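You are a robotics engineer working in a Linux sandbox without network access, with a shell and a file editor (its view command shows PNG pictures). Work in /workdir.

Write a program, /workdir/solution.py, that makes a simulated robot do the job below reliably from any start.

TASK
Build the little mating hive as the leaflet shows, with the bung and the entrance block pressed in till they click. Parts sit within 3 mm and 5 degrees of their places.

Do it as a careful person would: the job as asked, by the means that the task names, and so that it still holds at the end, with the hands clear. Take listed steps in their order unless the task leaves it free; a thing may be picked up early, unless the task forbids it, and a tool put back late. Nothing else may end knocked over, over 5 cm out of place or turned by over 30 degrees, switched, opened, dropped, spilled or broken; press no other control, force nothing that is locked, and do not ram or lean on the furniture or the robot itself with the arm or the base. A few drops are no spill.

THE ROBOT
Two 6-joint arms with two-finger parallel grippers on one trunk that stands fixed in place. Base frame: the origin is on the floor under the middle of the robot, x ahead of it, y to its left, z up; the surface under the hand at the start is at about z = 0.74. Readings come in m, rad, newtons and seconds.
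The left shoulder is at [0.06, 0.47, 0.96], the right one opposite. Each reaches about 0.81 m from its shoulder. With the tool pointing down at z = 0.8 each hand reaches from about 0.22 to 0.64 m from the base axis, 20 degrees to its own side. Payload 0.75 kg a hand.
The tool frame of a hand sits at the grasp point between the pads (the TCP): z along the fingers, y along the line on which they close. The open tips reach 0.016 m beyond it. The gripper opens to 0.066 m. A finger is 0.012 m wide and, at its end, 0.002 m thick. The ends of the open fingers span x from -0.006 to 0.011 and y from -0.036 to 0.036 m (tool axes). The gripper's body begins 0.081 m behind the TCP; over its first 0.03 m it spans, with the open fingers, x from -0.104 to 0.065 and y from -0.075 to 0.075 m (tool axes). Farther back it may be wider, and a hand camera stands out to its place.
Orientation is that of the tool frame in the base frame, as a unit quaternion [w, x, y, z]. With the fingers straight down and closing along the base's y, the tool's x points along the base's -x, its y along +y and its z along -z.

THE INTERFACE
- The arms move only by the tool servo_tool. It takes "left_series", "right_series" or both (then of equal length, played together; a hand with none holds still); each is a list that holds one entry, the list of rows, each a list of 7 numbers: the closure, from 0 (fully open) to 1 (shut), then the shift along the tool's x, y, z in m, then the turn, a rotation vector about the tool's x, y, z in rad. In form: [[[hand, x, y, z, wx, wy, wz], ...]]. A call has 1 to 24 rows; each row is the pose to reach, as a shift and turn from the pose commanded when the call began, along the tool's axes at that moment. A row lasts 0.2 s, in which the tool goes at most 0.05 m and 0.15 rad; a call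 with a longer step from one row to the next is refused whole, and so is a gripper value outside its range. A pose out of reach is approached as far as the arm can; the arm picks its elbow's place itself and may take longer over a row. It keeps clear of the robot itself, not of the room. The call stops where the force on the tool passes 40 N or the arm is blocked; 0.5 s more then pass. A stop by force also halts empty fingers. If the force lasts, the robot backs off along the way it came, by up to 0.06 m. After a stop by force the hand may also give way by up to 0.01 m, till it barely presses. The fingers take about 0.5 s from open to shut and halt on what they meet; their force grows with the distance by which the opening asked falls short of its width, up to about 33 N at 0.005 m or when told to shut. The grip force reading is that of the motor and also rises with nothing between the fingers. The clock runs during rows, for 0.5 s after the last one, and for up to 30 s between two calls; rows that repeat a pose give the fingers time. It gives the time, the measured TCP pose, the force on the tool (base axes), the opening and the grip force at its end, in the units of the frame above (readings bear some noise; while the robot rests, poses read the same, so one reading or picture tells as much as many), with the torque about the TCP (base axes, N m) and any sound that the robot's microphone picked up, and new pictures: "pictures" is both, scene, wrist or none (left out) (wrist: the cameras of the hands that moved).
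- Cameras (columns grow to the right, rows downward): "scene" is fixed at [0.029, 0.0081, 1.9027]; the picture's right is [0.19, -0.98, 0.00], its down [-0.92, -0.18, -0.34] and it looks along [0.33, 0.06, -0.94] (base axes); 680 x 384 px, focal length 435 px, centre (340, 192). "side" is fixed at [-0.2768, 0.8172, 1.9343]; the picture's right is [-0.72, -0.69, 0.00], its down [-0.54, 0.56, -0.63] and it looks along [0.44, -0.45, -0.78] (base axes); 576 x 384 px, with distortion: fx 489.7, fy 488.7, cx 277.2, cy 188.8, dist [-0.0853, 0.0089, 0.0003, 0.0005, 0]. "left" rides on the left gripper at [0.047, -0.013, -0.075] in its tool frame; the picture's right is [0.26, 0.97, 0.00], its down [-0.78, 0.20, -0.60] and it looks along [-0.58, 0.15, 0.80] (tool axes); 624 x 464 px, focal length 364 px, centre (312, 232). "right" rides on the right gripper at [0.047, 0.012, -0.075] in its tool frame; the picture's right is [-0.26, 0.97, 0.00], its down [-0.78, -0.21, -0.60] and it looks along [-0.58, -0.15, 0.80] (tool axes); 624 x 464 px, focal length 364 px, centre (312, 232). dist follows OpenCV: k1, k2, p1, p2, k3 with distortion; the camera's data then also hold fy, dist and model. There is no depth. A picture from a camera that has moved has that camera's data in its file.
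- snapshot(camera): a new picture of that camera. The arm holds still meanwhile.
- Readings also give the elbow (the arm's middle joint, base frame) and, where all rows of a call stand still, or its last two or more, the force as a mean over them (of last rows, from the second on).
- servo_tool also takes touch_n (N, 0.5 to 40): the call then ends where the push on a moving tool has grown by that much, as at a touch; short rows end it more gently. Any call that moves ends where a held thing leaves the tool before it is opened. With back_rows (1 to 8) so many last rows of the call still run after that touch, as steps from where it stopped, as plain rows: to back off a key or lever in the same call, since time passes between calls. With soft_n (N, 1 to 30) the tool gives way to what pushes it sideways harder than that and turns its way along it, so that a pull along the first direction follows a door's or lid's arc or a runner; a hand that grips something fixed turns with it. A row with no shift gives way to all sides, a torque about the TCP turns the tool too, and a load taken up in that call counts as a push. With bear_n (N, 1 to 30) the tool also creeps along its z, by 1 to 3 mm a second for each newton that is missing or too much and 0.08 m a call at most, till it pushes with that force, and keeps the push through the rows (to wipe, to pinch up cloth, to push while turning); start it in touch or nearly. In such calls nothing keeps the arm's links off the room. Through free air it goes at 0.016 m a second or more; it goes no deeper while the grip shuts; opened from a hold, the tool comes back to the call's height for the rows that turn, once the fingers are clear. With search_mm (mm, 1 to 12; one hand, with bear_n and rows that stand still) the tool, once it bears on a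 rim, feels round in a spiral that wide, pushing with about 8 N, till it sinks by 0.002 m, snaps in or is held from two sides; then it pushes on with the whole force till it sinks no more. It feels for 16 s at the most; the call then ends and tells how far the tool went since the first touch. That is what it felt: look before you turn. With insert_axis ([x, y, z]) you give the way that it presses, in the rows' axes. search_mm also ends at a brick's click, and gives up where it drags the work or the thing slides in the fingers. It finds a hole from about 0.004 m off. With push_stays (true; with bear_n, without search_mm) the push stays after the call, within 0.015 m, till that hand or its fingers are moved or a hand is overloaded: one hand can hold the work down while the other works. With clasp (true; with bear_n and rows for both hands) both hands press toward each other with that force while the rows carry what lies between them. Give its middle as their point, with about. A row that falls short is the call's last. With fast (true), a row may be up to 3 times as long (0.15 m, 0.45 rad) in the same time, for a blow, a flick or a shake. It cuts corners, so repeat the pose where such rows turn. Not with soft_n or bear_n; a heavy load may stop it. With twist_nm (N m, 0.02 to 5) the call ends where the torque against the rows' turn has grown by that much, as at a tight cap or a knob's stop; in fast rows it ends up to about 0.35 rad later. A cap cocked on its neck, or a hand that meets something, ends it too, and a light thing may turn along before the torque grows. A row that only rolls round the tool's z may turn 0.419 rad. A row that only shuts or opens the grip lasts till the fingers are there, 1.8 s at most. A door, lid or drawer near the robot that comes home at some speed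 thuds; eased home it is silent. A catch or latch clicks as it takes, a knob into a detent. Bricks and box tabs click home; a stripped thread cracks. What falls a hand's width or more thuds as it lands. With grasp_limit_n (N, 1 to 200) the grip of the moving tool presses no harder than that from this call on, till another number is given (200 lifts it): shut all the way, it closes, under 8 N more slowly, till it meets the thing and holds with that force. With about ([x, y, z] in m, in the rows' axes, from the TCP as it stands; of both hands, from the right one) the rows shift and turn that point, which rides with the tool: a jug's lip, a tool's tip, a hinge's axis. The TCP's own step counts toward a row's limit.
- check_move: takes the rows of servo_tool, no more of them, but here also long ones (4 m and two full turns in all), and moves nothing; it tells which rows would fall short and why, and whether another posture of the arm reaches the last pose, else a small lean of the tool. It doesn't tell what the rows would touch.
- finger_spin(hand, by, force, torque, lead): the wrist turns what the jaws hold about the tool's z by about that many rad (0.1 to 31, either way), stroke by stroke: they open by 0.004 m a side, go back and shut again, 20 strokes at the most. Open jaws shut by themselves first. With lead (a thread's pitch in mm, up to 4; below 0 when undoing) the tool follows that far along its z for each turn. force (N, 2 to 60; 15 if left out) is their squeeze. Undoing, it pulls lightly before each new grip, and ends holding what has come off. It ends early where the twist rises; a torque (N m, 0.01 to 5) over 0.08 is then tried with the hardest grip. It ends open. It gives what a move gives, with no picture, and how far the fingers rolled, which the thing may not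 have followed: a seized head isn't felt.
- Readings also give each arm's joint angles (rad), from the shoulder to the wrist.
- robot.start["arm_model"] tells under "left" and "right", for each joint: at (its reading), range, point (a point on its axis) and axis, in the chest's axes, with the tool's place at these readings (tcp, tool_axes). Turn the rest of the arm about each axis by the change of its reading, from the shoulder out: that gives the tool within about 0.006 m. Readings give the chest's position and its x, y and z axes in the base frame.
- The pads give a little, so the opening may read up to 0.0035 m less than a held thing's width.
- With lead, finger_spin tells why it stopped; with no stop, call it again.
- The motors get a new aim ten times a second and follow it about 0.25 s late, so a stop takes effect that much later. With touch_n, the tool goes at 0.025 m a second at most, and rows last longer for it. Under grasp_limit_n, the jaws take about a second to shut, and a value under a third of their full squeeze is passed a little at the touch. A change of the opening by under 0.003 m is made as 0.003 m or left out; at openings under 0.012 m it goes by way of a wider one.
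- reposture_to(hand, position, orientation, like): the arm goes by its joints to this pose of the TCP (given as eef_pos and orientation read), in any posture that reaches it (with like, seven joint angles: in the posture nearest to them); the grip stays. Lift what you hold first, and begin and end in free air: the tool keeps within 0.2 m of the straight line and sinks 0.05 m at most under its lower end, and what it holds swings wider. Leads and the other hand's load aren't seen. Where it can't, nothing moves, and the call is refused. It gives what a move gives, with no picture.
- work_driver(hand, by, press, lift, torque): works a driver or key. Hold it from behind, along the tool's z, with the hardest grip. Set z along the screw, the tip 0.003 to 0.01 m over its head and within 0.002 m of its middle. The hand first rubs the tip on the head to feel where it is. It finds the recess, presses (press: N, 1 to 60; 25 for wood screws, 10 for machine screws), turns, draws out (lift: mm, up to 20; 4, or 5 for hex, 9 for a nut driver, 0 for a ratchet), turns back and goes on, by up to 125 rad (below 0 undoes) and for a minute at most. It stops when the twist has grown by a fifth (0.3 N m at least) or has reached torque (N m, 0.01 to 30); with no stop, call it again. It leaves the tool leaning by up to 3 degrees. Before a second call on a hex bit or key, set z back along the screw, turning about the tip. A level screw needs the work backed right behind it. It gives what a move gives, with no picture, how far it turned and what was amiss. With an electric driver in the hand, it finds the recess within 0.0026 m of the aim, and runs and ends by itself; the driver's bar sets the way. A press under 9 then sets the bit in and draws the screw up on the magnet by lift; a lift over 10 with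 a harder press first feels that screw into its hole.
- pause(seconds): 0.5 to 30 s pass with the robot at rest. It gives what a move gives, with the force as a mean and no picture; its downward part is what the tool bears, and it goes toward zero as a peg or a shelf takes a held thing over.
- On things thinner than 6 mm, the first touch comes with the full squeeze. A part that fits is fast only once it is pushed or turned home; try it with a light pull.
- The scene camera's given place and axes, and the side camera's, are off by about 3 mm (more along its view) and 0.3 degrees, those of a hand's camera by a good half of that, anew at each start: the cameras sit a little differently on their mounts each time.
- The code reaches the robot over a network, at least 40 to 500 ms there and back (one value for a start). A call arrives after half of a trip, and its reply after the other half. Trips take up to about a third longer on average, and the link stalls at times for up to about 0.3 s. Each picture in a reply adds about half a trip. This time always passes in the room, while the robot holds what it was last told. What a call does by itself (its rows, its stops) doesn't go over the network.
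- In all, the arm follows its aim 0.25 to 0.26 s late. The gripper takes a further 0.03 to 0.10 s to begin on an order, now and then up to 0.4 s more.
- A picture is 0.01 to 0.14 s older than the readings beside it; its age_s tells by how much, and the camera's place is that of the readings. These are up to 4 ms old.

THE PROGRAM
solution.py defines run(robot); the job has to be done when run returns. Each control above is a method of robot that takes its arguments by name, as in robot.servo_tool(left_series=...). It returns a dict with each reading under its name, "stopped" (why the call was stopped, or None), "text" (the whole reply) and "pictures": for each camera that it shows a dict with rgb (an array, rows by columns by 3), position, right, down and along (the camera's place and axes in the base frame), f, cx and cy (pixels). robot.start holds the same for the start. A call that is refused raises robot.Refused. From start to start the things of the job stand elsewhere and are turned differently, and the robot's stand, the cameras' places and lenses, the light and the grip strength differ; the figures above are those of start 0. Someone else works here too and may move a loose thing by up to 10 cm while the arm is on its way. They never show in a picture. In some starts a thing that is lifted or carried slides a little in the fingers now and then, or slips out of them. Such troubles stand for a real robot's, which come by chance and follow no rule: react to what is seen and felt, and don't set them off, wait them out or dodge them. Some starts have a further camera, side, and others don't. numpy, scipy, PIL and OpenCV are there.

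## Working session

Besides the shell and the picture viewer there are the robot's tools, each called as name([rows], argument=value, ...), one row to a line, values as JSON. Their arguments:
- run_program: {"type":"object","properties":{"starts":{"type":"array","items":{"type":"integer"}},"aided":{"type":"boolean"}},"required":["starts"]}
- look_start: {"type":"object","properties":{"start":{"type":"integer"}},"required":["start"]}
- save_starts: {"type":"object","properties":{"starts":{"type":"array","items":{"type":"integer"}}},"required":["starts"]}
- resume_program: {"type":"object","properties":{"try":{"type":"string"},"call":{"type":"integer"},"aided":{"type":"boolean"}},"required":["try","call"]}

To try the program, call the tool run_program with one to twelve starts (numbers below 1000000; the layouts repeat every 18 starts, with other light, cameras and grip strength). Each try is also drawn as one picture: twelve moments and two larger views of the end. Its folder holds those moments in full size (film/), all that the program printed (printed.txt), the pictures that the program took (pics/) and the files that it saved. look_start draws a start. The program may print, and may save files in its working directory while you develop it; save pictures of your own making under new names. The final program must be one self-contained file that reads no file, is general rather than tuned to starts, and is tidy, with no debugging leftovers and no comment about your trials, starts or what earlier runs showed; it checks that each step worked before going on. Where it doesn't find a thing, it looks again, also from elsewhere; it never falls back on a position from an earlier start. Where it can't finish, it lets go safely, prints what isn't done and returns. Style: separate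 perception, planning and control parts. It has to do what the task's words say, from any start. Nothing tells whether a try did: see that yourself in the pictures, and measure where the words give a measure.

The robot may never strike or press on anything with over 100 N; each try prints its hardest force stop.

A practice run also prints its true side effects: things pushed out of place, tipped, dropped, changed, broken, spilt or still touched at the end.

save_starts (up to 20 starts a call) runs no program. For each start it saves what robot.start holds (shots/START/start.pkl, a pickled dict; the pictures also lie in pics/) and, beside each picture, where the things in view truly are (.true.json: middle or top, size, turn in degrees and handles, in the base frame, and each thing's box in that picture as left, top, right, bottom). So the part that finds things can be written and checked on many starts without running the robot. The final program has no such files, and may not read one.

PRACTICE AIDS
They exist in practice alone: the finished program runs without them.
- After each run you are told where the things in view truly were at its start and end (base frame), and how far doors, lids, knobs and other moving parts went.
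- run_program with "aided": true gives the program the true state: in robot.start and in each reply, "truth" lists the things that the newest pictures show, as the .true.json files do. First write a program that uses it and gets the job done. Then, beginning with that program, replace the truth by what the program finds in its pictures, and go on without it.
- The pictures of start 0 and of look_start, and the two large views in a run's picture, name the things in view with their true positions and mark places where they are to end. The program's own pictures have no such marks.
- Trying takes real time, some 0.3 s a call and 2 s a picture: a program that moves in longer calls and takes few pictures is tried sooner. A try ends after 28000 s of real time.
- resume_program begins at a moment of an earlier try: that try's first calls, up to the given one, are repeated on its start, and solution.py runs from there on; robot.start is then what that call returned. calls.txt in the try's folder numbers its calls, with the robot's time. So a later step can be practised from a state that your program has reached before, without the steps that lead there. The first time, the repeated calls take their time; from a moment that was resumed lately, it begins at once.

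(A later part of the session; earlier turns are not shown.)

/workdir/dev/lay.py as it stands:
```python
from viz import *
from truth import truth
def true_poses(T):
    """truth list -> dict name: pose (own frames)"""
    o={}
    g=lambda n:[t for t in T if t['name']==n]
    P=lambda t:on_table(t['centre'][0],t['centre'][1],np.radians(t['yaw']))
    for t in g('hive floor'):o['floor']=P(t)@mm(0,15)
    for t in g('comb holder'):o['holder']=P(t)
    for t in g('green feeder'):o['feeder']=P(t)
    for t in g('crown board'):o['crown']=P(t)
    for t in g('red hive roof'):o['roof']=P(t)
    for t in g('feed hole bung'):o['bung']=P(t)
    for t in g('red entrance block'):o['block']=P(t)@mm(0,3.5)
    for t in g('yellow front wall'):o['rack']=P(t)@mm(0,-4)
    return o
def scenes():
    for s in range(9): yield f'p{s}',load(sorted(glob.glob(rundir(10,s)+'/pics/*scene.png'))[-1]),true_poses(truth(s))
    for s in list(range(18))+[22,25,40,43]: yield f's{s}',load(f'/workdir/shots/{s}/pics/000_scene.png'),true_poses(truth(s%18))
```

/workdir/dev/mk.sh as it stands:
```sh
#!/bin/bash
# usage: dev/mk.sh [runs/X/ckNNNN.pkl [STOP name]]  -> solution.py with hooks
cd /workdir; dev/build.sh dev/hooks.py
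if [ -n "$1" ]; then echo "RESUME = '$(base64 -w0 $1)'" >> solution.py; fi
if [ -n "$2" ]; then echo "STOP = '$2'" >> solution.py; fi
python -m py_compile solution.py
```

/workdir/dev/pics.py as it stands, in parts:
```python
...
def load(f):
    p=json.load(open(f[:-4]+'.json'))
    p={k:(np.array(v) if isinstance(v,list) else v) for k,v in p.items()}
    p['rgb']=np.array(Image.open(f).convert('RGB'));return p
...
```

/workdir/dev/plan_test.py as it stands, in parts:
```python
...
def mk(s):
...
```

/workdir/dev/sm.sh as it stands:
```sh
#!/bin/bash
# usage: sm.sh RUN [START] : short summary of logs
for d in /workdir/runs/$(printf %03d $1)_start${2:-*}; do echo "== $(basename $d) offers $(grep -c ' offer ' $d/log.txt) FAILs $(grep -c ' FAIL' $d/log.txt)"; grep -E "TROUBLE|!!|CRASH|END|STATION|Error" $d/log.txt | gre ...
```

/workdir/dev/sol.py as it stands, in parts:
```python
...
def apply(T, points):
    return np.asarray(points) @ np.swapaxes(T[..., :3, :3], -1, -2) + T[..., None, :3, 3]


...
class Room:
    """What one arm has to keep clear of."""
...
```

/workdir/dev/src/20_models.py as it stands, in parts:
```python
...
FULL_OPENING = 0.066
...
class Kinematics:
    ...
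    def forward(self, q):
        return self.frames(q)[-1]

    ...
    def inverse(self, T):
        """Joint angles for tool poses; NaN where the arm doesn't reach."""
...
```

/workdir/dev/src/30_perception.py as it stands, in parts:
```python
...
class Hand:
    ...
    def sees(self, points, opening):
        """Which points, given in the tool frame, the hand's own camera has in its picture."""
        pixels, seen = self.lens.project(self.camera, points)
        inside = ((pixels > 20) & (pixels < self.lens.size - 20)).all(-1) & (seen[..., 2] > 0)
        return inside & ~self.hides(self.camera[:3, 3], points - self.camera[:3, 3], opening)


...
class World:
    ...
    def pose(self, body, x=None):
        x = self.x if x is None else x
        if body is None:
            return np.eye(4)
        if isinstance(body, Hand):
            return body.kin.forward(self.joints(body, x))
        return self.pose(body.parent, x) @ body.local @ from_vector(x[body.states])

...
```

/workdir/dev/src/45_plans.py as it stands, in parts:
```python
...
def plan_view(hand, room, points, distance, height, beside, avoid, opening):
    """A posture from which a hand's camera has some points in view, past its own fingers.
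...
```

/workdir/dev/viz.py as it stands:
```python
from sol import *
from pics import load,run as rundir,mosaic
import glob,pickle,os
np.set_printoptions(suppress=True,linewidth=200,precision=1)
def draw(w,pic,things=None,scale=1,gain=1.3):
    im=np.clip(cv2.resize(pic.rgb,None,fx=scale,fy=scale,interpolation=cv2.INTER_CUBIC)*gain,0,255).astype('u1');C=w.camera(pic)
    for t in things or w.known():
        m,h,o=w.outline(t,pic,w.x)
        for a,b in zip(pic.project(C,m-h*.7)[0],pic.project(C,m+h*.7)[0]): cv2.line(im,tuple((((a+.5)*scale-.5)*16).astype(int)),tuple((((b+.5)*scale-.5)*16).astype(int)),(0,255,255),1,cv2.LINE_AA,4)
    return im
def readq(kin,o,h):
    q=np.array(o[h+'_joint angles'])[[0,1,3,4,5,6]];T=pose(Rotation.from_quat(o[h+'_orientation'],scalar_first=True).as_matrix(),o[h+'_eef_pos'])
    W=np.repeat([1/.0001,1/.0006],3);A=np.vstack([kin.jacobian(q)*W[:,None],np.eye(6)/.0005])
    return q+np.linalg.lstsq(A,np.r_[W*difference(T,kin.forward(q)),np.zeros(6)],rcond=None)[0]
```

```bash
cd /workdir; dev/mk.sh; cat dev/plan_test.py | head -70; cat dev/lib.py; python -m pyflakes dev/sol.py 2>&1 | head
```

```text
import sys,time;sys.path.insert(0,'/workdir/dev')
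from lay import *
import sol
def mk(s):
    T=true_poses(truth(s));w=World();st=pickle.load(open(f'/workdir/shots/{s}/start.pkl','rb'))
    class R: start=st
    rig=Rig(R,w)
    for h in w.hands.values():h.q=PARKED.copy()
    for k,v in T.items():w.put(w[k],None,v,LYING)
    for m,(par,at) in SLOTS.items():w.put(w[m],w[par],at,LYING)
    P=np.concatenate([apply(w.pose(t),footprint(t.shape.bulk)) for t in w.lying()])
    p=Picture(load(sorted(glob.glob(rundir(10,s)+'/pics/*scene.png'))[-1]) if s<9 else st['pictures']['scene']);w.front_edge,w.left_edge=Survey(p,p.given).table_edges(P[:,0].min(),P[:,1].max())
    x,y=T['floor'][:2,3];w.keep_out=[np.array([(x+.175,1.2),(y-.22,y+.22),(0,1.1)])]
    return w
def plan_pick(w,h,t,c):
    p,T=picking_costs(w,h,t);k=(p+c).argmin();return (p+c)[k],k,T[k]
if __name__=='__main__':
  F=None
  for s in map(int,sys.argv[1:] or range(18)):
    t0=time.time();w=mk(s);L,Rr=w.hands['left'],w.hands['right'];log=[]
    if F is None:F=Floorplan(w)
    F.world=w
    try:
      for it in range(16):
        way,gain=F.plan();arr=gain<.45
        if arr: way=w.pose(w['floor'])[None]
        iw=[t for t in F.movable() if is_in_way(w,t,way,0 if arr else .014) or not arr and is_awkward(w,t,way[-1])]
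        if iw: t=iw[0];h,g,tool,at=plan_parking(w,t,way);t.local=at;log.append(h.name[0]+':'+t.name[:2])
        elif arr: break
        else: g,ps=plan_stroke(w,way);w['floor'].local=ps[-1];log.append('d%d'%len(ps))
      fl=w.pose(w['floor']);log.append('st %.2f %.2f %.0f w%.1f c%.1f |'%(*fl[:2,3],np.degrees(yaw_of(fl)),F.work_cost(fl),F.crowding(fl)[1]))
      for n,k,pl in LEAFLET:
        t=w[n];fit=fitting_costs(L.kin,t,fl);aw=is_awkward(w,t,fl)
        if k in('excluder','frame','roof') and aw:
            C,Ps=meeting_costs(w,t,slice(None));c,i,tool=plan_pick(w,Rr,t,C.min((1,2))+GRIPS[k].costs*.3);j=C[i].min(1).argmin();g=GRIPS[k].tools[j]
            ln=lambda g:'%.0f/%.0f'%(np.degrees(np.arccos(-g[2,2])),1e3*np.abs((g@PAD)[:2,3]).max())
            if n in('roof','excluder','frame 4') or c>3.5:log.append('%s %.1f R%s L%s'%(n[:2],c,ln(tool),ln(g)))
        else:
            c,j,tool=plan_pick(w,L,t,fit);tl=np.degrees(to_vector(inverse(GRIPS[k].tools[j])@tool)[3]);(c>2 or aw or k in ('frame','roof')) and log.append('%s%s %.1f%s'%(n[:2],'!'*aw,c,' t%.0f'%tl if abs(tl)>1 else ''))
        w.put(t,w['floor'],pl,LYING)
    except (Trouble,IndexError) as e: log.append(repr(e))
    print(s,*log,'%.0fs'%(time.time()-t0))
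from viz import *
import sys,zlib,io
def loads(f):
    u = pickle.Unpickler(io.BytesIO(zlib.decompress(open(f,'rb').read()))); u.persistent_load = lambda k: None if k in('robot','plan') else SHAPES[k]; return u.load()
def rawpic(r,n):
    calls=[l.split() for l in open(r+'/calls.txt')]
    snaps=[int(c[0]) for c in calls if 'snapshot' in c]
    fs=[f for f in sorted(glob.glob(r+'/pics/*.png'),key=lambda f:int(os.path.basename(f).split('_')[0])) if not os.path.basename(f).startswith('000')]
    return fs[len(fs)-len(snaps)+snaps.index(n)] if len(fs)>=len(snaps) else fs[snaps.index(n)-len(snaps)]
python3.13: No module named pyflakes
```

```bash
cd /workdir/dev; cat > t_view.py <<'E'
from plan_test import *
for s in (13,7,8,15):
    w=mk(s); st=pickle.load(open(f'/workdir/shots/{s}/start.pkl','rb'))
    for h in w.hands.values():
        for name in ('floor','rack','holder','block','roof','crown'):
            t=w[name]; t0=time.time()
            pts=apply(w.pose(t),t.shape.corners); pts=pts.mean(0)+.7*(pts-pts.mean(0))
            try:
                q=plan_view(h,Room(w,h),pts,.2+.3*np.ptp(t.shape.bounds[0]),1.0,h.q,(),FULL_OPENING)
                T=h.kin.forward(q); C=T@h.camera
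                print(s,h.name,name,'d %.2f'%np.linalg.norm(C[:3,3]-pts.mean(0)),'seen',h.sees(apply(inverse(T),pts),FULL_OPENING).sum(),q.round(2),'%.1fs'%(time.time()-t0))
            except Trouble as e: print(s,h.name,name,e)
E
python t_view.py | head -50; python plan_test.py 13 7
```

```text
13 left floor d 0.28 seen 8 [0.4 0.5 1.3 0.6 1.2 0.1] 0.1s
13 left rack d 0.27 seen 8 [ 0.   0.4  1.6  0.4  1.1 -0.5] 0.1s
13 left holder d 0.34 seen 8 [1.1 0.8 1.1 1.  0.6 0.4] 0.1s
13 left block d 0.21 seen 8 [ 0.7  0.4  1.8  0.4  0.9 -0.7] 0.1s
13 left roof d 0.43 seen 8 [0.9 0.9 0.9 1.2 0.5 0.2] 0.1s
13 left crown d 0.27 seen 8 [-0.2  0.   2.3  0.7  1.1 -0.7] 0.1s
13 right floor d 0.27 seen 8 [0.6 0.6 1.3 0.8 0.8 0. ] 0.1s
13 right rack d 0.42 seen 8 [ 1.1  0.8  1.  -1.4  0.5 -1. ] 0.1s
13 right holder d 0.27 seen 8 [-0.3 -0.1  2.3  0.9  1.2  0.1] 0.1s
13 right block d 0.21 seen 8 [0.9 0.6 1.5 0.7 0.8 0. ] 0.1s
13 right roof d 0.28 seen 8 [ 0.1  0.3  1.8 -0.2  0.5 -1.7] 0.1s
13 right crown d 0.33 seen 8 [1.  0.8 1.2 1.2 0.6 0.2] 0.1s
7 left floor d 0.28 seen 8 [0.5 0.3 1.6 1.  0.8 0.8] 0.1s
7 left rack d 0.27 seen 8 [0.1 0.3 1.9 0.7 0.7 0.2] 0.1s
7 left holder d 0.27 seen 8 [1.1 0.7 1.2 1.2 0.4 0.8] 0.1s
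7 left block d 0.21 seen 8 [ 0.2  0.2  2.1  0.5  0.8 -0.7] 0.1s
7 left roof d 0.43 seen 8 [0.8 0.6 1.2 1.2 0.5 1.2] 0.1s
7 left crown d 0.27 seen 8 [-0.3 -0.1  2.4  0.4  1.  -0.9] 0.1s
7 right floor d 0.28 seen 8 [0.6 0.5 1.5 0.9 0.8 0.4] 0.1s
7 right rack d 0.42 seen 8 [0.8 0.9 0.9 1.3 0.4 1. ] 0.1s
7 right holder d 0.27 seen 8 [-0.2  0.   2.3  1.   1.3  0.3] 0.1s
7 right block d 0.27 seen 8 [1.1 0.9 1.  0.2 0.5 0.8] 0.1s
7 right roof d 0.28 seen 8 [ 0.2  0.2  1.8  0.   0.8 -1.5] 0.1s
7 right crown d 0.41 seen 8 [1.1 0.8 1.1 0.8 0.6 0.1] 0.1s
8 left floor d 0.28 seen 8 [0.5 0.4 1.6 1.  0.9 0.2] 0.1s
8 left rack d 0.27 seen 8 [-0.2  0.3  1.9  0.8  0.8 -0.1] 0.1s
8 left holder d 0.27 seen 8 [1.  0.8 1.1 0.9 0.6 1.4] 0.2s
8 left block d 0.21 seen 8 [ 0.3  0.3  2.   0.5  0.8 -0.6] 0.1s
8 left roof d 0.35 seen 8 [0.9 0.8 1.2 1.1 0.5 0.4] 0.1s
8 left crown d 0.27 seen 8 [-0.4 -0.1  2.4  0.7  1.2 -0.2] 0.1s
8 right floor d 0.27 seen 8 [ 0.7  0.5  1.4  0.4  0.9 -0.1] 0.1s
8 right rack the right camera finds no place to look from
8 right holder d 0.27 seen 8 [-0.1  0.1  2.1  0.7  1.4 -0.6] 0.1s
8 right block d 0.27 seen 8 [1.1 0.9 1.1 0.1 0.5 1.1] 0.2s
8 right roof d 0.28 seen 8 [ 0.1  0.2  2.   0.7  0.9 -0.3] 0.1s
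8 right crown d 0.41 seen 8 [1.1 0.7 1.1 1.  0.6 0.5] 0.1s
15 left floor d 0.28 seen 8 [ 0.5  0.5  1.3  0.6  1.3 -0.1] 0.1s
15 left rack d 0.27 seen 8 [ 0.   0.1  2.1  0.4  0.9 -0.6] 0.1s
15 left holder d 0.34 seen 8 [1.1 0.7 1.2 1.3 0.4 1.1] 0.1s
15 left block d 0.21 seen 8 [ 0.5  0.2  2.2  0.8  0.9 -0.7] 0.1s
15 left roof d 0.43 seen 8 [0.9 0.7 1.1 0.5 0.5 0.9] 0.1s
15 left crown d 0.27 seen 8 [-0.3 -0.2  2.6  0.6  1.1 -0.8] 0.1s
15 right floor d 0.28 seen 8 [0.6 0.4 1.6 1.  0.8 0.3] 0.1s
15 right rack d 0.42 seen 8 [0.9 0.7 1.2 1.1 0.8 0.3] 0.1s
15 right holder d 0.27 seen 8 [-0.5 -0.3  2.6  0.8  1.4  0. ] 0.1s
15 right block d 0.21 seen 8 [ 1.2  0.7  1.4 -0.3  0.5 -1.6] 0.1s
15 right roof d 0.28 seen 8 [ 0.1  0.4  1.6  0.4  1.1 -0.4] 0.1s
15 right crown d 0.33 seen 8 [1.  0.8 1.2 1.2 0.8 0.1] 0.1s
13 l:cr r:fe l:fe l:bl r:bu d4 d4 d6 st 0.42 0.14 -180 w2.9 c1.6 | ba! 4.0 t17 le 2.2 ex 1.4 R44/12 L22/22 fr 1.1 R44/43 L11/0 ro 1.9 R40/30 L20/0 15s
7 l:fe l:bl l:bu d7 st 0.40 0.16 -165 w0.9 c0.0 | ba! 5.7 t-22 fr 2.1 t12 ex 1.4 R44/12 L22/22 fr 1.0 R44/43 L11/0 ro 0.6 R40/30 L20/0 4s
```

run_program(starts=[31,25,26,33,2,3,6,12])

```text
start 31: the program ran to its end; ended at 1040 s after 486 calls; force stops 0; side effects: none; picture: runs/025_start31/film.png
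truly, at the start (base frame, m): hive floor middle [0.584, 0.067, 0.81], turned -11.0 degrees; blue back wall middle [0.672, 0.333, 0.798], turned -100.0 degrees; white end wall middle [0.577, 0.418, 0.798], turned -100.0 degrees; white end wall middle [0.554, 0.284, 0.798], turned -100.0 degrees; yellow front wall middle [0.624, 0.341, 0.798], turned -100.0 degrees; green feeder middle [0.529, -0.126, 0.788], turned 68.0 degrees; white queen excluder middle [0.41, -0.429, 0.801], turned -84.0 degrees; small comb frame middle [0.39, -0.242, 0.805], turned -84.0 degrees; small comb frame middle [0.395, -0.289, 0.805], turned -84.0 degrees; small comb frame middle [0.4, -0.336, 0.805], turned -84.0 degrees; small comb frame middle [0.405, -0.383, 0.805], turned -84.0 degrees; crown board middle [0.404, 0.319, 0.751], turned -86.0 degrees; red hive roof middle [0.667, -0.36, 0.763], turned 82.0 degrees; red entrance block middle [0.369, 0.077, 0.748], turned -81.0 degrees; feed hole bung middle [0.409, -0.117, 0.751], turned 103.0 degrees; comb holder middle [0.4, -0.336, 0.788], turned -84.0 degrees
truly, at the end (base frame, m): hive floor middle [0.423, 0.157, 0.81], turned -179.0 degrees; blue back wall middle [0.699, 0.324, 0.761], turned -103.0 degrees; white end wall middle [0.577, 0.418, 0.798], turned -100.0 degrees; white end wall middle [0.554, 0.284, 0.798], turned -100.0 degrees; yellow front wall middle [0.625, 0.341, 0.798], turned -100.0 degrees; green feeder middle [0.559, 0.538, 0.788], turned 90.0 degrees; white queen excluder middle [0.41, -0.429, 0.801], turned -84.0 degrees; small comb frame middle [0.39, -0.242, 0.805], turned -84.0 degrees; small comb frame middle [0.395, -0.289, 0.805], turned -84.0 degrees; small comb frame middle [0.4, -0.336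, 0.805], turned -84.0 degrees; small comb frame middle [0.405, -0.383, 0.805], turned -84.0 degrees; crown board middle [0.401, 0.422, 0.751], turned -89.0 degrees; red hive roof middle [0.667, -0.36, 0.763], turned 82.0 degrees; red entrance block middle [0.376, 0.591, 0.748], turned 1.0 degrees; feed hole bung middle [0.362, -0.037, 0.751], turned 156.0 degrees; comb holder middle [0.4, -0.336, 0.788], turned -84.0 degrees
stopped in row 4 (left hand): the held thing left the tool; the commanded pose is now the measured one.
the back wall cannot be found.
the back wall cannot be found.
the back wall cannot be found.
the back wall cannot be found.
the back wall cannot be found.
Stopping: it has been tried often enough.
Not done: back wall, left wall, right wall, front wall, block, feeder, excluder, frame 1, frame 2, frame 3, frame 4, crown, bung, roof.

start 25: the program ran to its end; ended at 809 s after 353 calls; force stops 0; side effects: none; picture: runs/025_start25/film.png
truly, at the start (base frame, m): hive floor middle [0.525, 0.044, 0.81], turned -118.0 degrees; blue back wall middle [0.697, 0.345, 0.798], turned -98.0 degrees; white end wall middle [0.6, 0.428, 0.798], turned -98.0 degrees; white end wall middle [0.581, 0.293, 0.798], turned -98.0 degrees; yellow front wall middle [0.65, 0.352, 0.798], turned -98.0 degrees; green feeder middle [0.299, -0.026, 0.788], turned -3.0 degrees; white queen excluder middle [0.346, -0.368, 0.801], turned -93.0 degrees; small comb frame middle [0.354, -0.18, 0.805], turned -93.0 degrees; small comb frame middle [0.352, -0.227, 0.805], turned -93.0 degrees; small comb frame middle [0.35, -0.274, 0.805], turned -93.0 degrees; small comb frame middle [0.348, -0.321, 0.805], turned -93.0 degrees; crown board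 middle [0.416, 0.425, 0.751], turned -98.0 degrees; red hive roof middle [0.575, -0.274, 0.763], turned -85.0 degrees; red entrance block middle [0.451, 0.257, 0.748], turned -58.0 degrees; feed hole bung middle [0.31, 0.059, 0.751], turned -109.0 degrees; comb holder middle [0.35, -0.274, 0.788], turned -93.0 degrees
truly, at the end (base frame, m): hive floor middle [0.396, 0.173, 0.81], turned -164.0 degrees; blue back wall middle [0.702, 0.346, 0.762], turned -99.0 degrees; white end wall middle [0.6, 0.427, 0.798], turned -98.0 degrees; white end wall middle [0.581, 0.293, 0.798], turned -98.0 degrees; yellow front wall middle [0.646, 0.353, 0.799], turned -98.0 degrees; green feeder middle [0.299, -0.026, 0.788], turned -3.0 degrees; white queen excluder middle [0.346, -0.368, 0.801], turned -93.0 degrees; small comb frame middle [0.354, -0.18, 0.805], turned -93.0 degrees; small comb frame middle [0.352, -0.227, 0.805], turned -93.0 degrees; small comb frame middle [0.35, -0.274, 0.805], turned -93.0 degrees; small comb frame middle [0.348, -0.321, 0.805], turned -93.0 degrees; crown board middle [0.416, 0.425, 0.751], turned -98.0 degrees; red hive roof middle [0.575, -0.274, 0.763], turned -85.0 degrees; red entrance block middle [0.557, 0.542, 0.748], turned -150.0 degrees; feed hole bung middle [0.3, 0.54, 0.751], turned -148.0 degrees
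stopped in row 4 (left hand): the held thing left the tool; the commanded pose is now the measured one.
the back wall cannot be found.
the back wall cannot be found.
the back wall cannot be found.
the back wall cannot be found.
the back wall cannot be found.
Stopping: it has been tried often enough.
Not done: back wall, left wall, right wall, front wall, block, feeder, excluder, frame 1, frame 2, frame 3, frame 4, crown, bung, roof.

start 26: the program ran to its end; ended at 1458 s after 882 calls; force stops 0; side effects: none; picture: runs/025_start26/film.png
truly, at the start (base frame, m): hive floor middle [0.548, 0.042, 0.81], turned 20.0 degrees; blue back wall middle [0.689, 0.447, 0.798], turned -100.0 degrees; white end wall middle [0.595, 0.533, 0.798], turned -100.0 degrees; white end wall middle [0.57, 0.399, 0.798], turned -100.0 degrees; yellow front wall middle [0.642, 0.455, 0.798], turned -100.0 degrees; green feeder middle [0.308, 0.012, 0.788], turned 180.0 degrees; white queen excluder middle [0.349, -0.338, 0.801], turned -89.0 degrees; small comb frame middle [0.345, -0.15, 0.805], turned -89.0 degrees; small comb frame middle [0.346, -0.197, 0.805], turned -89.0 degrees; small comb frame middle [0.347, -0.244, 0.805], turned -89.0 degrees; small comb frame middle [0.348, -0.291, 0.805], turned -89.0 degrees; crown board middle [0.386, 0.405, 0.751], turned -97.0 degrees; red hive roof middle [0.538, -0.27, 0.763], turned 76.0 degrees; red entrance block middle [0.452, 0.231, 0.748], turned -60.0 degrees; feed hole bung middle [0.532, 0.246, 0.751], turned -107.0 degrees; comb holder middle [0.347, -0.244, 0.788], turned -89.0 degrees
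truly, at the end (base frame, m): hive floor middle [0.372, 0.155, 0.81], turned 179.0 degrees; blue back wall middle [0.371, 0.085, 0.806], turned 179.0 degrees; white end wall middle [0.478, 0.139, 0.806], turned 89.0 degrees; white end wall middle [0.265, 0.142, 0.806], turned -91.0 degrees; yellow front wall middle [0.373, 0.196, 0.806], turned 179.0 degrees; green feeder middle [0.293, 0.141, 0.804], turned 179.0 degrees; white queen excluder middle [0.325, 0.142, 0.805], turned 179.0 degrees; small comb frame middle [0.351, 0.14, 0.809], turned 179.0 degrees; small comb frame middle [0.384, 0.139, 0.809], turned -1.0 degrees; small comb frame middle [0.417, 0.14, 0.809], turned -1.0 degrees; small comb frame middle [0.45, 0.138, 0.809], turned -1.0 degrees; crown board middle [0.371, 0.141, 0.867], turned 179.0 degrees; red hive roof middle [0.371, 0.139, 0.885], turned 179.0 degrees; red entrance block middle [0.373, 0.208, 0.764], turned 179.0 degrees; feed hole bung middle [0.293, 0.142, 0.868], turned -9.0 degrees
The hive is built.

start 33: the program ran to its end; ended at 1322 s after 842 calls; force stops 0; side effects: none; picture: runs/025_start33/film.png
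truly, at the start (base frame, m): hive floor middle [0.513, 0.021, 0.81], turned -33.0 degrees; blue back wall middle [0.552, 0.325, 0.798], turned -102.0 degrees; white end wall middle [0.461, 0.414, 0.798], turned -102.0 degrees; white end wall middle [0.432, 0.281, 0.798], turned -102.0 degrees; yellow front wall middle [0.505, 0.335, 0.798], turned -102.0 degrees; green feeder middle [0.293, -0.132, 0.788], turned -19.0 degrees; white queen excluder middle [0.341, -0.443, 0.801], turned -77.0 degrees; small comb frame middle [0.297, -0.26, 0.805], turned -77.0 degrees; small comb frame middle [0.308, -0.306, 0.805], turned -77.0 degrees; small comb frame middle [0.319, -0.351, 0.805], turned -77.0 degrees; small comb frame middle [0.33, -0.397, 0.805], turned -77.0 degrees; crown board middle [0.315, 0.333, 0.751], turned -85.0 degrees; red hive roof middle [0.615, -0.307, 0.763], turned -82.0 degrees; red entrance block middle [0.293, 0.154, 0.748], turned -71.0 degrees; feed hole bung middle [0.283, 0.053, 0.751], turned 174.0 degrees; comb holder middle [0.319, -0.351, 0.788], turned -77.0 degrees
truly, at the end (base frame, m): hive floor middle [0.355, 0.116, 0.81], turned -165.0 degrees; blue back wall middle [0.374, 0.048, 0.806], turned -165.0 degrees; white end wall middle [0.461, 0.129, 0.806], turned -75.0 degrees; white end wall middle [0.256, 0.074, 0.806], turned -75.0 degrees; yellow front wall middle [0.344, 0.155, 0.806], turned -165.0 degrees; green feeder middle [0.283, 0.08, 0.804], turned 15.0 degrees; white queen excluder middle [0.313, 0.088, 0.805], turned -164.0 degrees; small comb frame middle [0.34, 0.095, 0.809], turned -164.0 degrees; small comb frame middle [0.37, 0.105, 0.809], turned -165.0 degrees; small comb frame middle [0.403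, 0.113, 0.809], turned -164.0 degrees; small comb frame middle [0.434, 0.121, 0.809], turned -165.0 degrees; crown board middle [0.359, 0.103, 0.867], turned -165.0 degrees; red hive roof middle [0.358, 0.101, 0.885], turned 15.0 degrees; red entrance block middle [0.341, 0.166, 0.764], turned -165.0 degrees; feed hole bung middle [0.283, 0.082, 0.867], turned 129.0 degrees; comb holder middle [0.319, -0.351, 0.788], turned -76.0 degrees
the roof is not under the hand.
The hive is built.

start 2: the program ran to its end; ended at 1177 s after 825 calls; force stops 0; side effects: none; picture: runs/025_start2/film.png
truly, at the start (base frame, m): hive floor middle [0.571, 0.094, 0.81], turned -100.0 degrees; blue back wall middle [0.621, 0.446, 0.798], turned -83.0 degrees; white end wall middle [0.505, 0.5, 0.798], turned -83.0 degrees; white end wall middle [0.523, 0.365, 0.798], turned -83.0 degrees; yellow front wall middle [0.574, 0.44, 0.798], turned -83.0 degrees; green feeder middle [0.357, 0.05, 0.788], turned 7.0 degrees; white queen excluder middle [0.346, -0.271, 0.801], turned -94.0 degrees; small comb frame middle [0.358, -0.083, 0.805], turned -94.0 degrees; small comb frame middle [0.355, -0.13, 0.805], turned -94.0 degrees; small comb frame middle [0.352, -0.177, 0.805], turned -94.0 degrees; small comb frame middle [0.349, -0.224, 0.805], turned -94.0 degrees; crown board middle [0.389, 0.488, 0.751], turned -89.0 degrees; red hive roof middle [0.594, -0.253, 0.763], turned 76.0 degrees; red entrance block middle [0.416, 0.308, 0.748], turned -90.0 degrees; feed hole bung middle [0.512, 0.271, 0.751], turned -98.0 degrees; comb holder middle [0.352, -0.177, 0.788], turned -94.0 degrees
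truly, at the end (base frame, m): hive floor middle [0.397, 0.183, 0.81], turned -178.0 degrees; blue back wall middle [0.399, 0.113, 0.806], turned -178.0 degrees; white end wall middle [0.504, 0.171, 0.806], turned -88.0 degrees; white end wall middle [0.291, 0.164, 0.806], turned -88.0 degrees; yellow front wall middle [0.395, 0.224, 0.806], turned -178.0 degrees; green feeder middle [0.32, 0.165, 0.804], turned -178.0 degrees; white queen excluder middle [0.349, 0.166, 0.805], turned -178.0 degrees; small comb frame middle [0.376, 0.168, 0.809], turned -178.0 degrees; small comb frame middle [0.409, 0.168, 0.809], turned 2.0 degrees; small comb frame middle [0.442, 0.17, 0.809], turned 2.0 degrees; small comb frame middle [0.475, 0.171, 0.809], turned 2.0 degrees; crown board middle [0.397, 0.169, 0.867], turned -178.0 degrees; red hive roof middle [0.398, 0.167, 0.885], turned -178.0 degrees; red entrance block middle [0.394, 0.236, 0.764], turned -178.0 degrees; feed hole bung middle [0.319, 0.166, 0.868], turned -110.0 degrees
the roof is not under the hand.
The hive is built.

start 3: the program ran to its end; ended at 725 s after 274 calls; force stops 0; side effects: none; picture: runs/025_start3/film.png
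truly, at the start (base frame, m): hive floor middle [0.539, 0.174, 0.81], turned -94.0 degrees; blue back wall middle [0.667, 0.486, 0.798], turned -95.0 degrees; white end wall middle [0.566, 0.563, 0.798], turned -95.0 degrees; white end wall middle [0.553, 0.428, 0.798], turned -95.0 degrees; yellow front wall middle [0.619, 0.49, 0.798], turned -95.0 degrees; green feeder middle [0.359, 0.157, 0.788], turned 62.0 degrees; white queen excluder middle [0.376, -0.232, 0.801], turned -96.0 degrees; small comb frame middle [0.396, -0.046, 0.805], turned -96.0 degrees; small comb frame middle [0.391, -0.092, 0.805], turned -96.0 degrees; small comb frame middle [0.386, -0.139, 0.805], turned -96.0 degrees; small comb frame middle [0.381, -0.186, 0.805], turned -96.0 degrees; crown board middle [0.381, 0.481, 0.751], turned -109.0 degrees; red hive roof middle [0.603, -0.111, 0.763], turned 92.0 degrees; red entrance block middle [0.301, 0.237, 0.748], turned -78.0 degrees; feed hole bung middle [0.385, 0.296, 0.751], turned 75.0 degrees; comb holder middle [0.386, -0.139, 0.788], turned -96.0 degrees
truly, at the end (base frame, m): hive floor middle [0.402, 0.202, 0.81], turned -164.0 degrees; blue back wall middle [0.692, 0.479, 0.761], turned -98.0 degrees; white end wall middle [0.567, 0.564, 0.798], turned -95.0 degrees; white end wall middle [0.555, 0.428, 0.798], turned -95.0 degrees; yellow front wall middle [0.621, 0.49, 0.798], turned -95.0 degrees; green feeder middle [0.347, 0.659, 0.788], turned -90.0 degrees; white queen excluder middle [0.376, -0.232, 0.801], turned -96.0 degrees; small comb frame middle [0.396, -0.046, 0.805], turned -96.0 degrees; small comb frame middle [0.391, -0.092, 0.805], turned -96.0 degrees; small comb frame middle [0.386, -0.139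, 0.805], turned -96.0 degrees; small comb frame middle [0.381, -0.186, 0.805], turned -96.0 degrees; crown board middle [0.381, 0.481, 0.751], turned -109.0 degrees; red hive roof middle [0.603, -0.111, 0.763], turned 92.0 degrees; red entrance block middle [0.467, 0.641, 0.748], turned -180.0 degrees; feed hole bung middle [0.571, 0.658, 0.751], turned 60.0 degrees
stopped in row 2 (left hand): the held thing left the tool; the commanded pose is now the measured one.
the back wall cannot be found.
the back wall cannot be found.
no free place for the back wall.
no free place for the back wall.
no free place for the back wall.
Stopping: it has been tried often enough.
Not done: back wall, left wall, right wall, front wall, block, feeder, excluder, frame 1, frame 2, frame 3, frame 4, crown, bung, roof.

start 6: the program ran to its end; ended at 1626 s after 1087 calls; force stops 2, the hardest at 48 N; side effects: none; picture: runs/025_start6/film.png
truly, at the start (base frame, m): hive floor middle [0.58, 0.114, 0.81], turned 5.0 degrees; blue back wall middle [0.628, 0.427, 0.798], turned -93.0 degrees; white end wall middle [0.523, 0.5, 0.798], turned -93.0 degrees; white end wall middle [0.517, 0.364, 0.798], turned -93.0 degrees; yellow front wall middle [0.58, 0.429, 0.798], turned -93.0 degrees; green feeder middle [0.354, -0.011, 0.788], turned 65.0 degrees; white queen excluder middle [0.358, -0.34, 0.801], turned -97.0 degrees; small comb frame middle [0.38, -0.154, 0.805], turned -97.0 degrees; small comb frame middle [0.375, -0.2, 0.805], turned -97.0 degrees; small comb frame middle [0.369, -0.247, 0.805], turned -97.0 degrees; small comb frame middle [0.364, -0.294, 0.805], turned -97.0 degrees; crown board middle [0.365, 0.463, 0.751], turned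 -102.0 degrees; red hive roof middle [0.601, -0.139, 0.763], turned 2.0 degrees; red entrance block middle [0.379, 0.105, 0.748], turned -102.0 degrees; feed hole bung middle [0.362, 0.178, 0.751], turned 124.0 degrees; comb holder middle [0.369, -0.247, 0.788], turned -97.0 degrees
truly, at the end (base frame, m): hive floor middle [0.399, 0.202, 0.81], turned -175.0 degrees; blue back wall middle [0.405, 0.131, 0.806], turned -175.0 degrees; white end wall middle [0.506, 0.195, 0.806], turned -85.0 degrees; white end wall middle [0.294, 0.178, 0.806], turned -85.0 degrees; yellow front wall middle [0.396, 0.242, 0.806], turned -175.0 degrees; green feeder middle [0.323, 0.181, 0.804], turned 5.0 degrees; white queen excluder middle [0.354, 0.183, 0.805], turned -176.0 degrees; small comb frame middle [0.38, 0.186, 0.809], turned -176.0 degrees; small comb frame middle [0.412, 0.187, 0.809], turned 4.0 degrees; small comb frame middle [0.445, 0.191, 0.809], turned 5.0 degrees; small comb frame middle [0.478, 0.193, 0.809], turned 5.0 degrees; crown board middle [0.393, 0.185, 0.879], turned -175.0 degrees; red hive roof middle [0.601, -0.139, 0.763], turned 2.0 degrees; red entrance block middle [0.395, 0.254, 0.765], turned -175.0 degrees; feed hole bung middle [0.435, 0.375, 0.751], turned 172.0 degrees
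the floor is not under the hand.
the crown does not go in.
the right camera finds no place to look from.
the right camera finds no place to look from.
the right camera finds no place to look from.
the right camera finds no place to look from.
stopped in row 2 (left hand): the force on the tool passed its limit at 48 N (the readings are from after the stop); the commanded pose is now the measured one.
the hive is not seen.
Stopping: it has been tried often enough.
Not done: bung, roof.

start 12: the program ran to its end; ended at 1194 s after 619 calls; force stops 0; side effects: none; picture: runs/025_start12/film.png
truly, at the start (base frame, m): hive floor middle [0.487, 0.097, 0.81], turned -76.0 degrees; blue back wall middle [0.491, 0.47, 0.798], turned -89.0 degrees; white end wall middle [0.382, 0.536, 0.798], turned -89.0 degrees; white end wall middle [0.384, 0.4, 0.798], turned -89.0 degrees; yellow front wall middle [0.443, 0.469, 0.798], turned -89.0 degrees; green feeder middle [0.25, -0.048, 0.788], turned -12.0 degrees; white queen excluder middle [0.255, -0.327, 0.801], turned -91.0 degrees; small comb frame middle [0.259, -0.139, 0.805], turned -91.0 degrees; small comb frame middle [0.258, -0.186, 0.805], turned -91.0 degrees; small comb frame middle [0.257, -0.233, 0.805], turned -91.0 degrees; small comb frame middle [0.256, -0.28, 0.805], turned -91.0 degrees; crown board middle [0.265, 0.419, 0.751], turned -80.0 degrees; red hive roof middle [0.471, -0.211, 0.763], turned -86.0 degrees; red entrance block middle [0.319, 0.246, 0.748], turned -88.0 degrees; feed hole bung middle [0.313, 0.1, 0.751], turned -97.0 degrees; comb holder middle [0.257, -0.233, 0.788], turned -91.0 degrees
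truly, at the end (base frame, m): hive floor middle [0.334, 0.14, 0.81], turned -178.0 degrees; blue back wall middle [0.337, 0.07, 0.806], turned -178.0 degrees; white end wall middle [0.441, 0.128, 0.806], turned -88.0 degrees; white end wall middle [0.229, 0.122, 0.806], turned -88.0 degrees; yellow front wall middle [0.334, 0.181, 0.806], turned -178.0 degrees; green feeder middle [0.257, 0.121, 0.804], turned -177.0 degrees; white queen excluder middle [0.288, 0.125, 0.805], turned -179.0 degrees; small comb frame middle [0.258, -0.14, 0.805], turned -91.0 degrees; small comb frame middle [0.258, -0.187, 0.805], turned -91.0 degrees; small comb frame middle [0.257, -0.234, 0.805], turned -91.0 degrees; small comb frame middle [0.413, 0.128, 0.809], turned 2.0 degrees; crown board middle [0.265, 0.419, 0.751], turned -80.0 degrees; red hive roof middle [0.471, -0.211, 0.763], turned -86.0 degrees; red entrance block middle [0.333, 0.193, 0.764], turned -178.0 degrees; feed hole bung middle [0.582, 0.557, 0.751], turned 143.0 degrees; board holder middle [0.439, 0.469, 0.751], turned -89.0 degrees
the feeder is not seen in the fingers.
the frame 2 is not under the hand.
the frame 2 is not under the hand.
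the frame 2 is not under the hand.
the frame 2 is not under the hand.
the frame 2 is not under the hand.
the frame 2 is not under the hand.
Stopping: it has been tried often enough.
Not done: frame 2, frame 3, frame 4, crown, bung, roof.
```

```bash
cd /workdir; dev/sm.sh 25; for s in 31 25 3; do grep -n -A8 "pick left back wall" runs/025_start$s/log.txt | head -12 | cut -c1-220; done
```

```text
== 025_start12 offers 12 FAILs 23
34 92s TROUBLE in set_down the feeder is not seen in the fingers
127 292s STATION 339 123 -178 0.7
523 932s TROUBLE in pick the frame 2 is not under the hand
532 950s TROUBLE in pick the frame 2 is not under the hand
558 1024s TROUBLE in pick the frame 2 is not under the hand
565 1039s TROUBLE in pick the frame 2 is not under the hand
591 1111s TROUBLE in pick the frame 2 is not under the hand
598 1125s TROUBLE in pick the frame 2 is not under the hand
619 1194s END cpu 172 ['frame 2', 'frame 3', 'frame 4', 'crown', 'bung', 'roof']
== 025_start2 offers 22 FAILs 7
112 210s STATION 400 164 -179 1.1
766 1067s TROUBLE in pick the roof is not under the hand
825 1177s END cpu 185 []
== 025_start25 offers 0 FAILs 75
92 171s STATION 400 162 -164 0.9
102 192s !! ['stopped in row 4 (left hand): the held thing left the tool; the commanded pose is now the measured one'] ('left', [0.6988, 0.3427, 0.8683], [18.4, -3.9, 2.7], 0.0124)
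102 192s TROUBLE in pick stopped in row 4 (left hand): the held thing left the tool; the commanded pose is now the measured one
143 286s TROUBLE in hunt the back wall cannot be found
198 423s TROUBLE in hunt the back wall cannot be found
238 519s TROUBLE in hunt the back wall cannot be found
293 658s TROUBLE in hunt the back wall cannot be found
333 753s TROUBLE in hunt the back wall cannot be found
353 809s END cpu 186 ['back wall', 'left wall', 'right wall', 'front wall', 'block', 'feeder', 'excluder', 'frame 1', 'frame 2', 'frame 3', 'frame 4', 'crown', 'bung', 'roof']
== 025_start26 offers 22 FAILs 1
150 321s STATION 378 139 180 1.0
882 1458s END cpu 184 []
== 025_start3 offers 0 FAILs 33
116 277s STATION 399 185 -164 0.8
126 304s !! ['stopped in row 2 (left hand): the held thing left the tool; the commanded pose is now the measured one'] ('left', [0.6656, 0.4755, 0.8745], [-20.9, 2.1, -3.8], 0.0)
126 304s TROUBLE in pick stopped in row 2 (left hand): the held thing left the tool; the commanded pose is now the measured one
161 398s TROUBLE in hunt the back wall cannot be found
211 540s TROUBLE in hunt the back wall cannot be found
233 602s TROUBLE in park_part no free place for the back wall
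239 623s !! MOVED rack 607 487 -95 -> 608 464 -96
251 655s TROUBLE in park_part no free place for the back wall
254 661s TROUBLE in park_part no free place for the back wall
274 725s END cpu 121 ['back wall', 'left wall', 'right wall', 'front wall', 'block', 'feeder', 'excluder', 'frame 1', 'frame 2', 'frame 3', 'frame 4', 'crown', 'bung', 'roof']
== 025_start31 offers 0 FAILs 75
206 384s STATION 419 142 -179 2.4
218 409s !! ['stopped in row 4 (left hand): the held thing left the tool; the commanded pose is now the measured one'] ('left', [0.6729, 0.3317, 0.8698], [-7.8, 1.3, 0.8], 0.0061)
218 409s TROUBLE in pick stopped in row 4 (left hand): the held thing left the tool; the commanded pose is now the measured one
219 410s !! ['stopped in row 1 (left hand): the held thing left the tool; the commanded pose is now the measured one'] ('right', [0.2235, -0.447, 1.1004], [1.4, -2.2, 2.3], 0.0532)
254 490s TROUBLE in hunt the back wall cannot be found
320 650s TROUBLE in hunt the back wall cannot be found
363 748s TROUBLE in hunt the back wall cannot be found
422 886s TROUBLE in hunt the back wall cannot be found
464 984s TROUBLE in hunt the back wall cannot be found
486 1040s END cpu 211 ['back wall', 'left wall', 'right wall', 'front wall', 'block', 'feeder', 'excluder', 'frame 1', 'frame 2', 'frame 3', 'frame 4', 'crown', 'bung', 'roof']
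== 025_start33 offers 22 FAILs 8
147 292s STATION 360 102 -164 1.5
786 1214s TROUBLE in pick the roof is not under the hand
842 1322s END cpu 188 []
== 025_start6 offers 39 FAILs 9
110 235s TROUBLE in drag the floor is not under the hand
113 239s !! MOVED floor 454 145 -99 -> 515 101 -99
145 299s STATION 404 189 -176 0.9
875 1263s TROUBLE in build the crown does not go in
974 1374s TROUBLE in build the right camera finds no place to look from
977 1380s !! ['left hand out of reach, approached as far as the arm can: row 8 (row 8: the arm would meet the other arm; short by 0.009 m and 0.0 rad)']
977 1380s TROUBLE in build the right camera finds no place to look from
981 1386s !! ['left hand out of reach, approached as far as the arm can: row 5 (row 5: the arm would meet the other arm; short by 0.009 m and 0.0 rad)']
981 1386s TROUBLE in build the right camera finds no place to look from
985 1393s TROUBLE in build the right camera finds no place to look from
1034 1487s !! ['stops so far: 1, the hardest at 45 N', 'stopped in row 2 (left hand): the force on the tool passed its limit at 45 N (the readings are from after the stop); the commanded p
1035 1488s !! ['stops so far: 1, the hardest at 45 N']
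1038 1494s !! ['stops so far: 1, the hardest at 45 N']
1041 1498s !! ['stops so far: 1, the hardest at 45 N']
130:209 394s   pick left back wall
131-212 401s    fit back wall [212] 0.85 chi 15/19 ba0.87x144 ra0.89x139 fr0.79x110 
132-217 407s    close err [ -0.8  -3.3  -3.8 298.6   1.5  -0.6] lean 10 pad [ 4. -4. 77.] q [ 29  92  87 -23 109 174] width 22.4
133-218 409s    !! ['stopped in row 4 (left hand): the held thing left the tool; the commanded pose is now the measured one'] ('left', [0.6729, 0.3317, 0.8698], [-7.8, 1.3, 0.8], 0.0061)
134-218 409s    TROUBLE in pick stopped in row 4 (left hand): the held thing left the tool; the commanded pose is now the measured one
135-218 409s  CHECKPOINT recover
136-218 409s  recover
137-219 410s   !! ['stopped in row 1 (left hand): the held thing left the tool; the commanded pose is now the measured one'] ('right', [0.2235, -0.447, 1.1004], [1.4, -2.2, 2.3], 0.0532)
138-221 412s  CHECKPOINT back wall
71:95 181s   pick left back wall
72-97 184s    fit back wall [97] 0.98 chi 9/14 ba0.98x130 ra0.99x79 fr0.99x54 
73-101 190s    close err [  -0.3    3.2   -3.9 -383.2    0.9   -0.5] lean 0 pad [ 4. -4. 77.] q [  21   96   81   -3   99 -148] width 24.4
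74-102 192s    !! ['stopped in row 4 (left hand): the held thing left the tool; the commanded pose is now the measured one'] ('left', [0.6988, 0.3427, 0.8683], [18.4, -3.9, 2.7], 0.0124)
75-102 192s    TROUBLE in pick stopped in row 4 (left hand): the held thing left the tool; the commanded pose is now the measured one
76-102 192s  CHECKPOINT recover
77-102 192s  recover
78-105 195s  CHECKPOINT back wall
79-105 195s  build back wall
86:119 288s   pick left back wall
87-121 293s    fit back wall [121] 0.96 chi 7/17 ba0.98x143 ra0.92x102 fr0.97x64 
88-124 299s    close err [   0.5    2.6   -2.7 -209.1    1.    -6.4] lean 10 pad [ 4. -4. 77.] q [   5   86   98  -19  109 -156] width 19.8
89-126 304s    !! ['stopped in row 2 (left hand): the held thing left the tool; the commanded pose is now the measured one'] ('left', [0.6656, 0.4755, 0.8745], [-20.9, 2.1, -3.8], 0.0)
90-126 304s    TROUBLE in pick stopped in row 2 (left hand): the held thing left the tool; the commanded pose is now the measured one
91-126 304s  CHECKPOINT recover
92-126 304s  recover
93-129 308s  CHECKPOINT back wall
94-129 308s  build back wall
```

```bash
cd /workdir; grep -n -A4 "pick left back wall" runs/024_start25/log.txt runs/024_start31/log.txt runs/025_start26/log.txt runs/023_start4/log.txt runs/024_start23/log.txt runs/025_start6/log.txt runs/025_start2/log.txt| grep -E "close|held" | cut -c1-200; cat dev/an5.py; ls runs/024_start25 | head -50 | tr '\n' ' '
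```

```text
runs/024_start25/log.txt-68-96 169s    close err [  -0.1    3.9   -5.4 -386.1   -3.8   -0.8] lean 0 pad [ 4. -4. 77.] q [  20   95   81   -3   99 -149] width 24.1
runs/024_start31/log.txt-187-287 474s    close err [ -0.1  -2.8  -2.5 297.1   1.1  -2.8] lean 10 pad [ 4. -4. 77.] q [ 29  91  89 -22 107 174] width 22.8
runs/024_start31/log.txt-189-291 478s    held moved [ 1.6 -0.1  4.8 -7.  54.2 -0.1] w 16.3
runs/025_start26/log.txt-103-163 355s    close err [  -0.8    2.7   -2.1 -210.3   -5.6    4.1] lean 20 pad [ 4. -4. 77.] q [  16   96   81  -36  115 -152] width 21.1
runs/025_start26/log.txt-105-168 360s    held moved [ -2.2  -0.    5.8 -21.1 -75.5  -2.7] w 16.4
runs/023_start4/log.txt-76-119 202s    close err [  0.   -3.3  -4.9 379.4   0.1  -1.6] lean 0 pad [ 4. -4. 77.] q [ -1  95  82  -7 100 176] width 23.6
runs/024_start23/log.txt-57-77 172s    close err [  -0.3    3.5   -4.4 -378.8    2.9    0.7] lean 0 pad [ 4. -4. 77.] q [  22   96   81   -5  100 -144] width 24.3
runs/024_start23/log.txt-59-81 177s    held moved [ -0.4  -0.1   5.5 -11.7   2.1  -3.5] w 16.3
runs/025_start6/log.txt-122-155 322s    close err [  -0.1    2.3    0.3 -104.4    3.    -0. ] lean 0 pad [ 4. -4. 77.] q [   9   85   98    0  120 -154] width 17.5
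runs/025_start2/log.txt-84-122 231s    close err [  0.1  -0.1  -0.6 -98.9   2.5  -0.6] lean 0 pad [ 4. -4. 77.] q [   7   81  106   -3  118 -137] width 17.6
from viz import *
import sys,zlib,io
def loads(f):
    import sol
    u = pickle.Unpickler(io.BytesIO(zlib.decompress(open(f,'rb').read()))); u.persistent_load = lambda k: None if k == 'robot' else SHAPES[k]; return u.load()
if __name__=='__main__':
    r=rundir(int(sys.argv[1]),sys.argv[2]); rec=pickle.load(open(r+'/rec.pkl','rb'))
    a,b=int(sys.argv[3]),int(sys.argv[4])
    for c in rec:
        if a<=c['n']<=b:
            for h in c['moved'] or ['left']:
                k=Kinematics(h)
                e=difference(k.forward(c[h+'_aim']),k.forward(c[h+'_q']))*1e3 if h+'_aim' in c else None
                print(c['n'],h[0],'%.1f'%c['time'],np.array(c[h+'_eef_pos'])*1e3,'F',np.array(c[h+'_ft_force']),'w %.1f %.0f'%(c[h+'_width']*1e3,c[h+'_finger_force']),'aim-q',None if e is None else ((c[h+'_aim']-c[h+'_q'])*1e3).round().astype(int),c.get(h+'_side',np.zeros(1)).astype(int),c['opts'] or '',c['stopped'] or '')
calls.txt ck0004.pkl ck0085.pkl ck0105.pkl ck0108.pkl ck0112.pkl ck0154.pkl ck0159.pkl ck0162.pkl ck0166.pkl ck0179.pkl ck0197.pkl ck0200.pkl ck0222.pkl ck0244.pkl ck0247.pkl ck0335.pkl ck0346.pkl ck0351.pkl ck0355.pkl ck0396.pkl ck0407.pkl ck0412.pkl ck0415.pkl ck0419.pkl ck0435.pkl film film.png log.txt o0007.jpg o0010.jpg o0012.jpg o0014.jpg o0022.jpg o0026.jpg o0035.jpg o0037.jpg o0044.jpg o0047.jpg o0055.jpg o0057.jpg o0059.jpg o0070.jpg o0073.jpg o0075.jpg o0084.jpg o0088.jpg o0090.jpg o0092.jpg o0100.jpg 
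```

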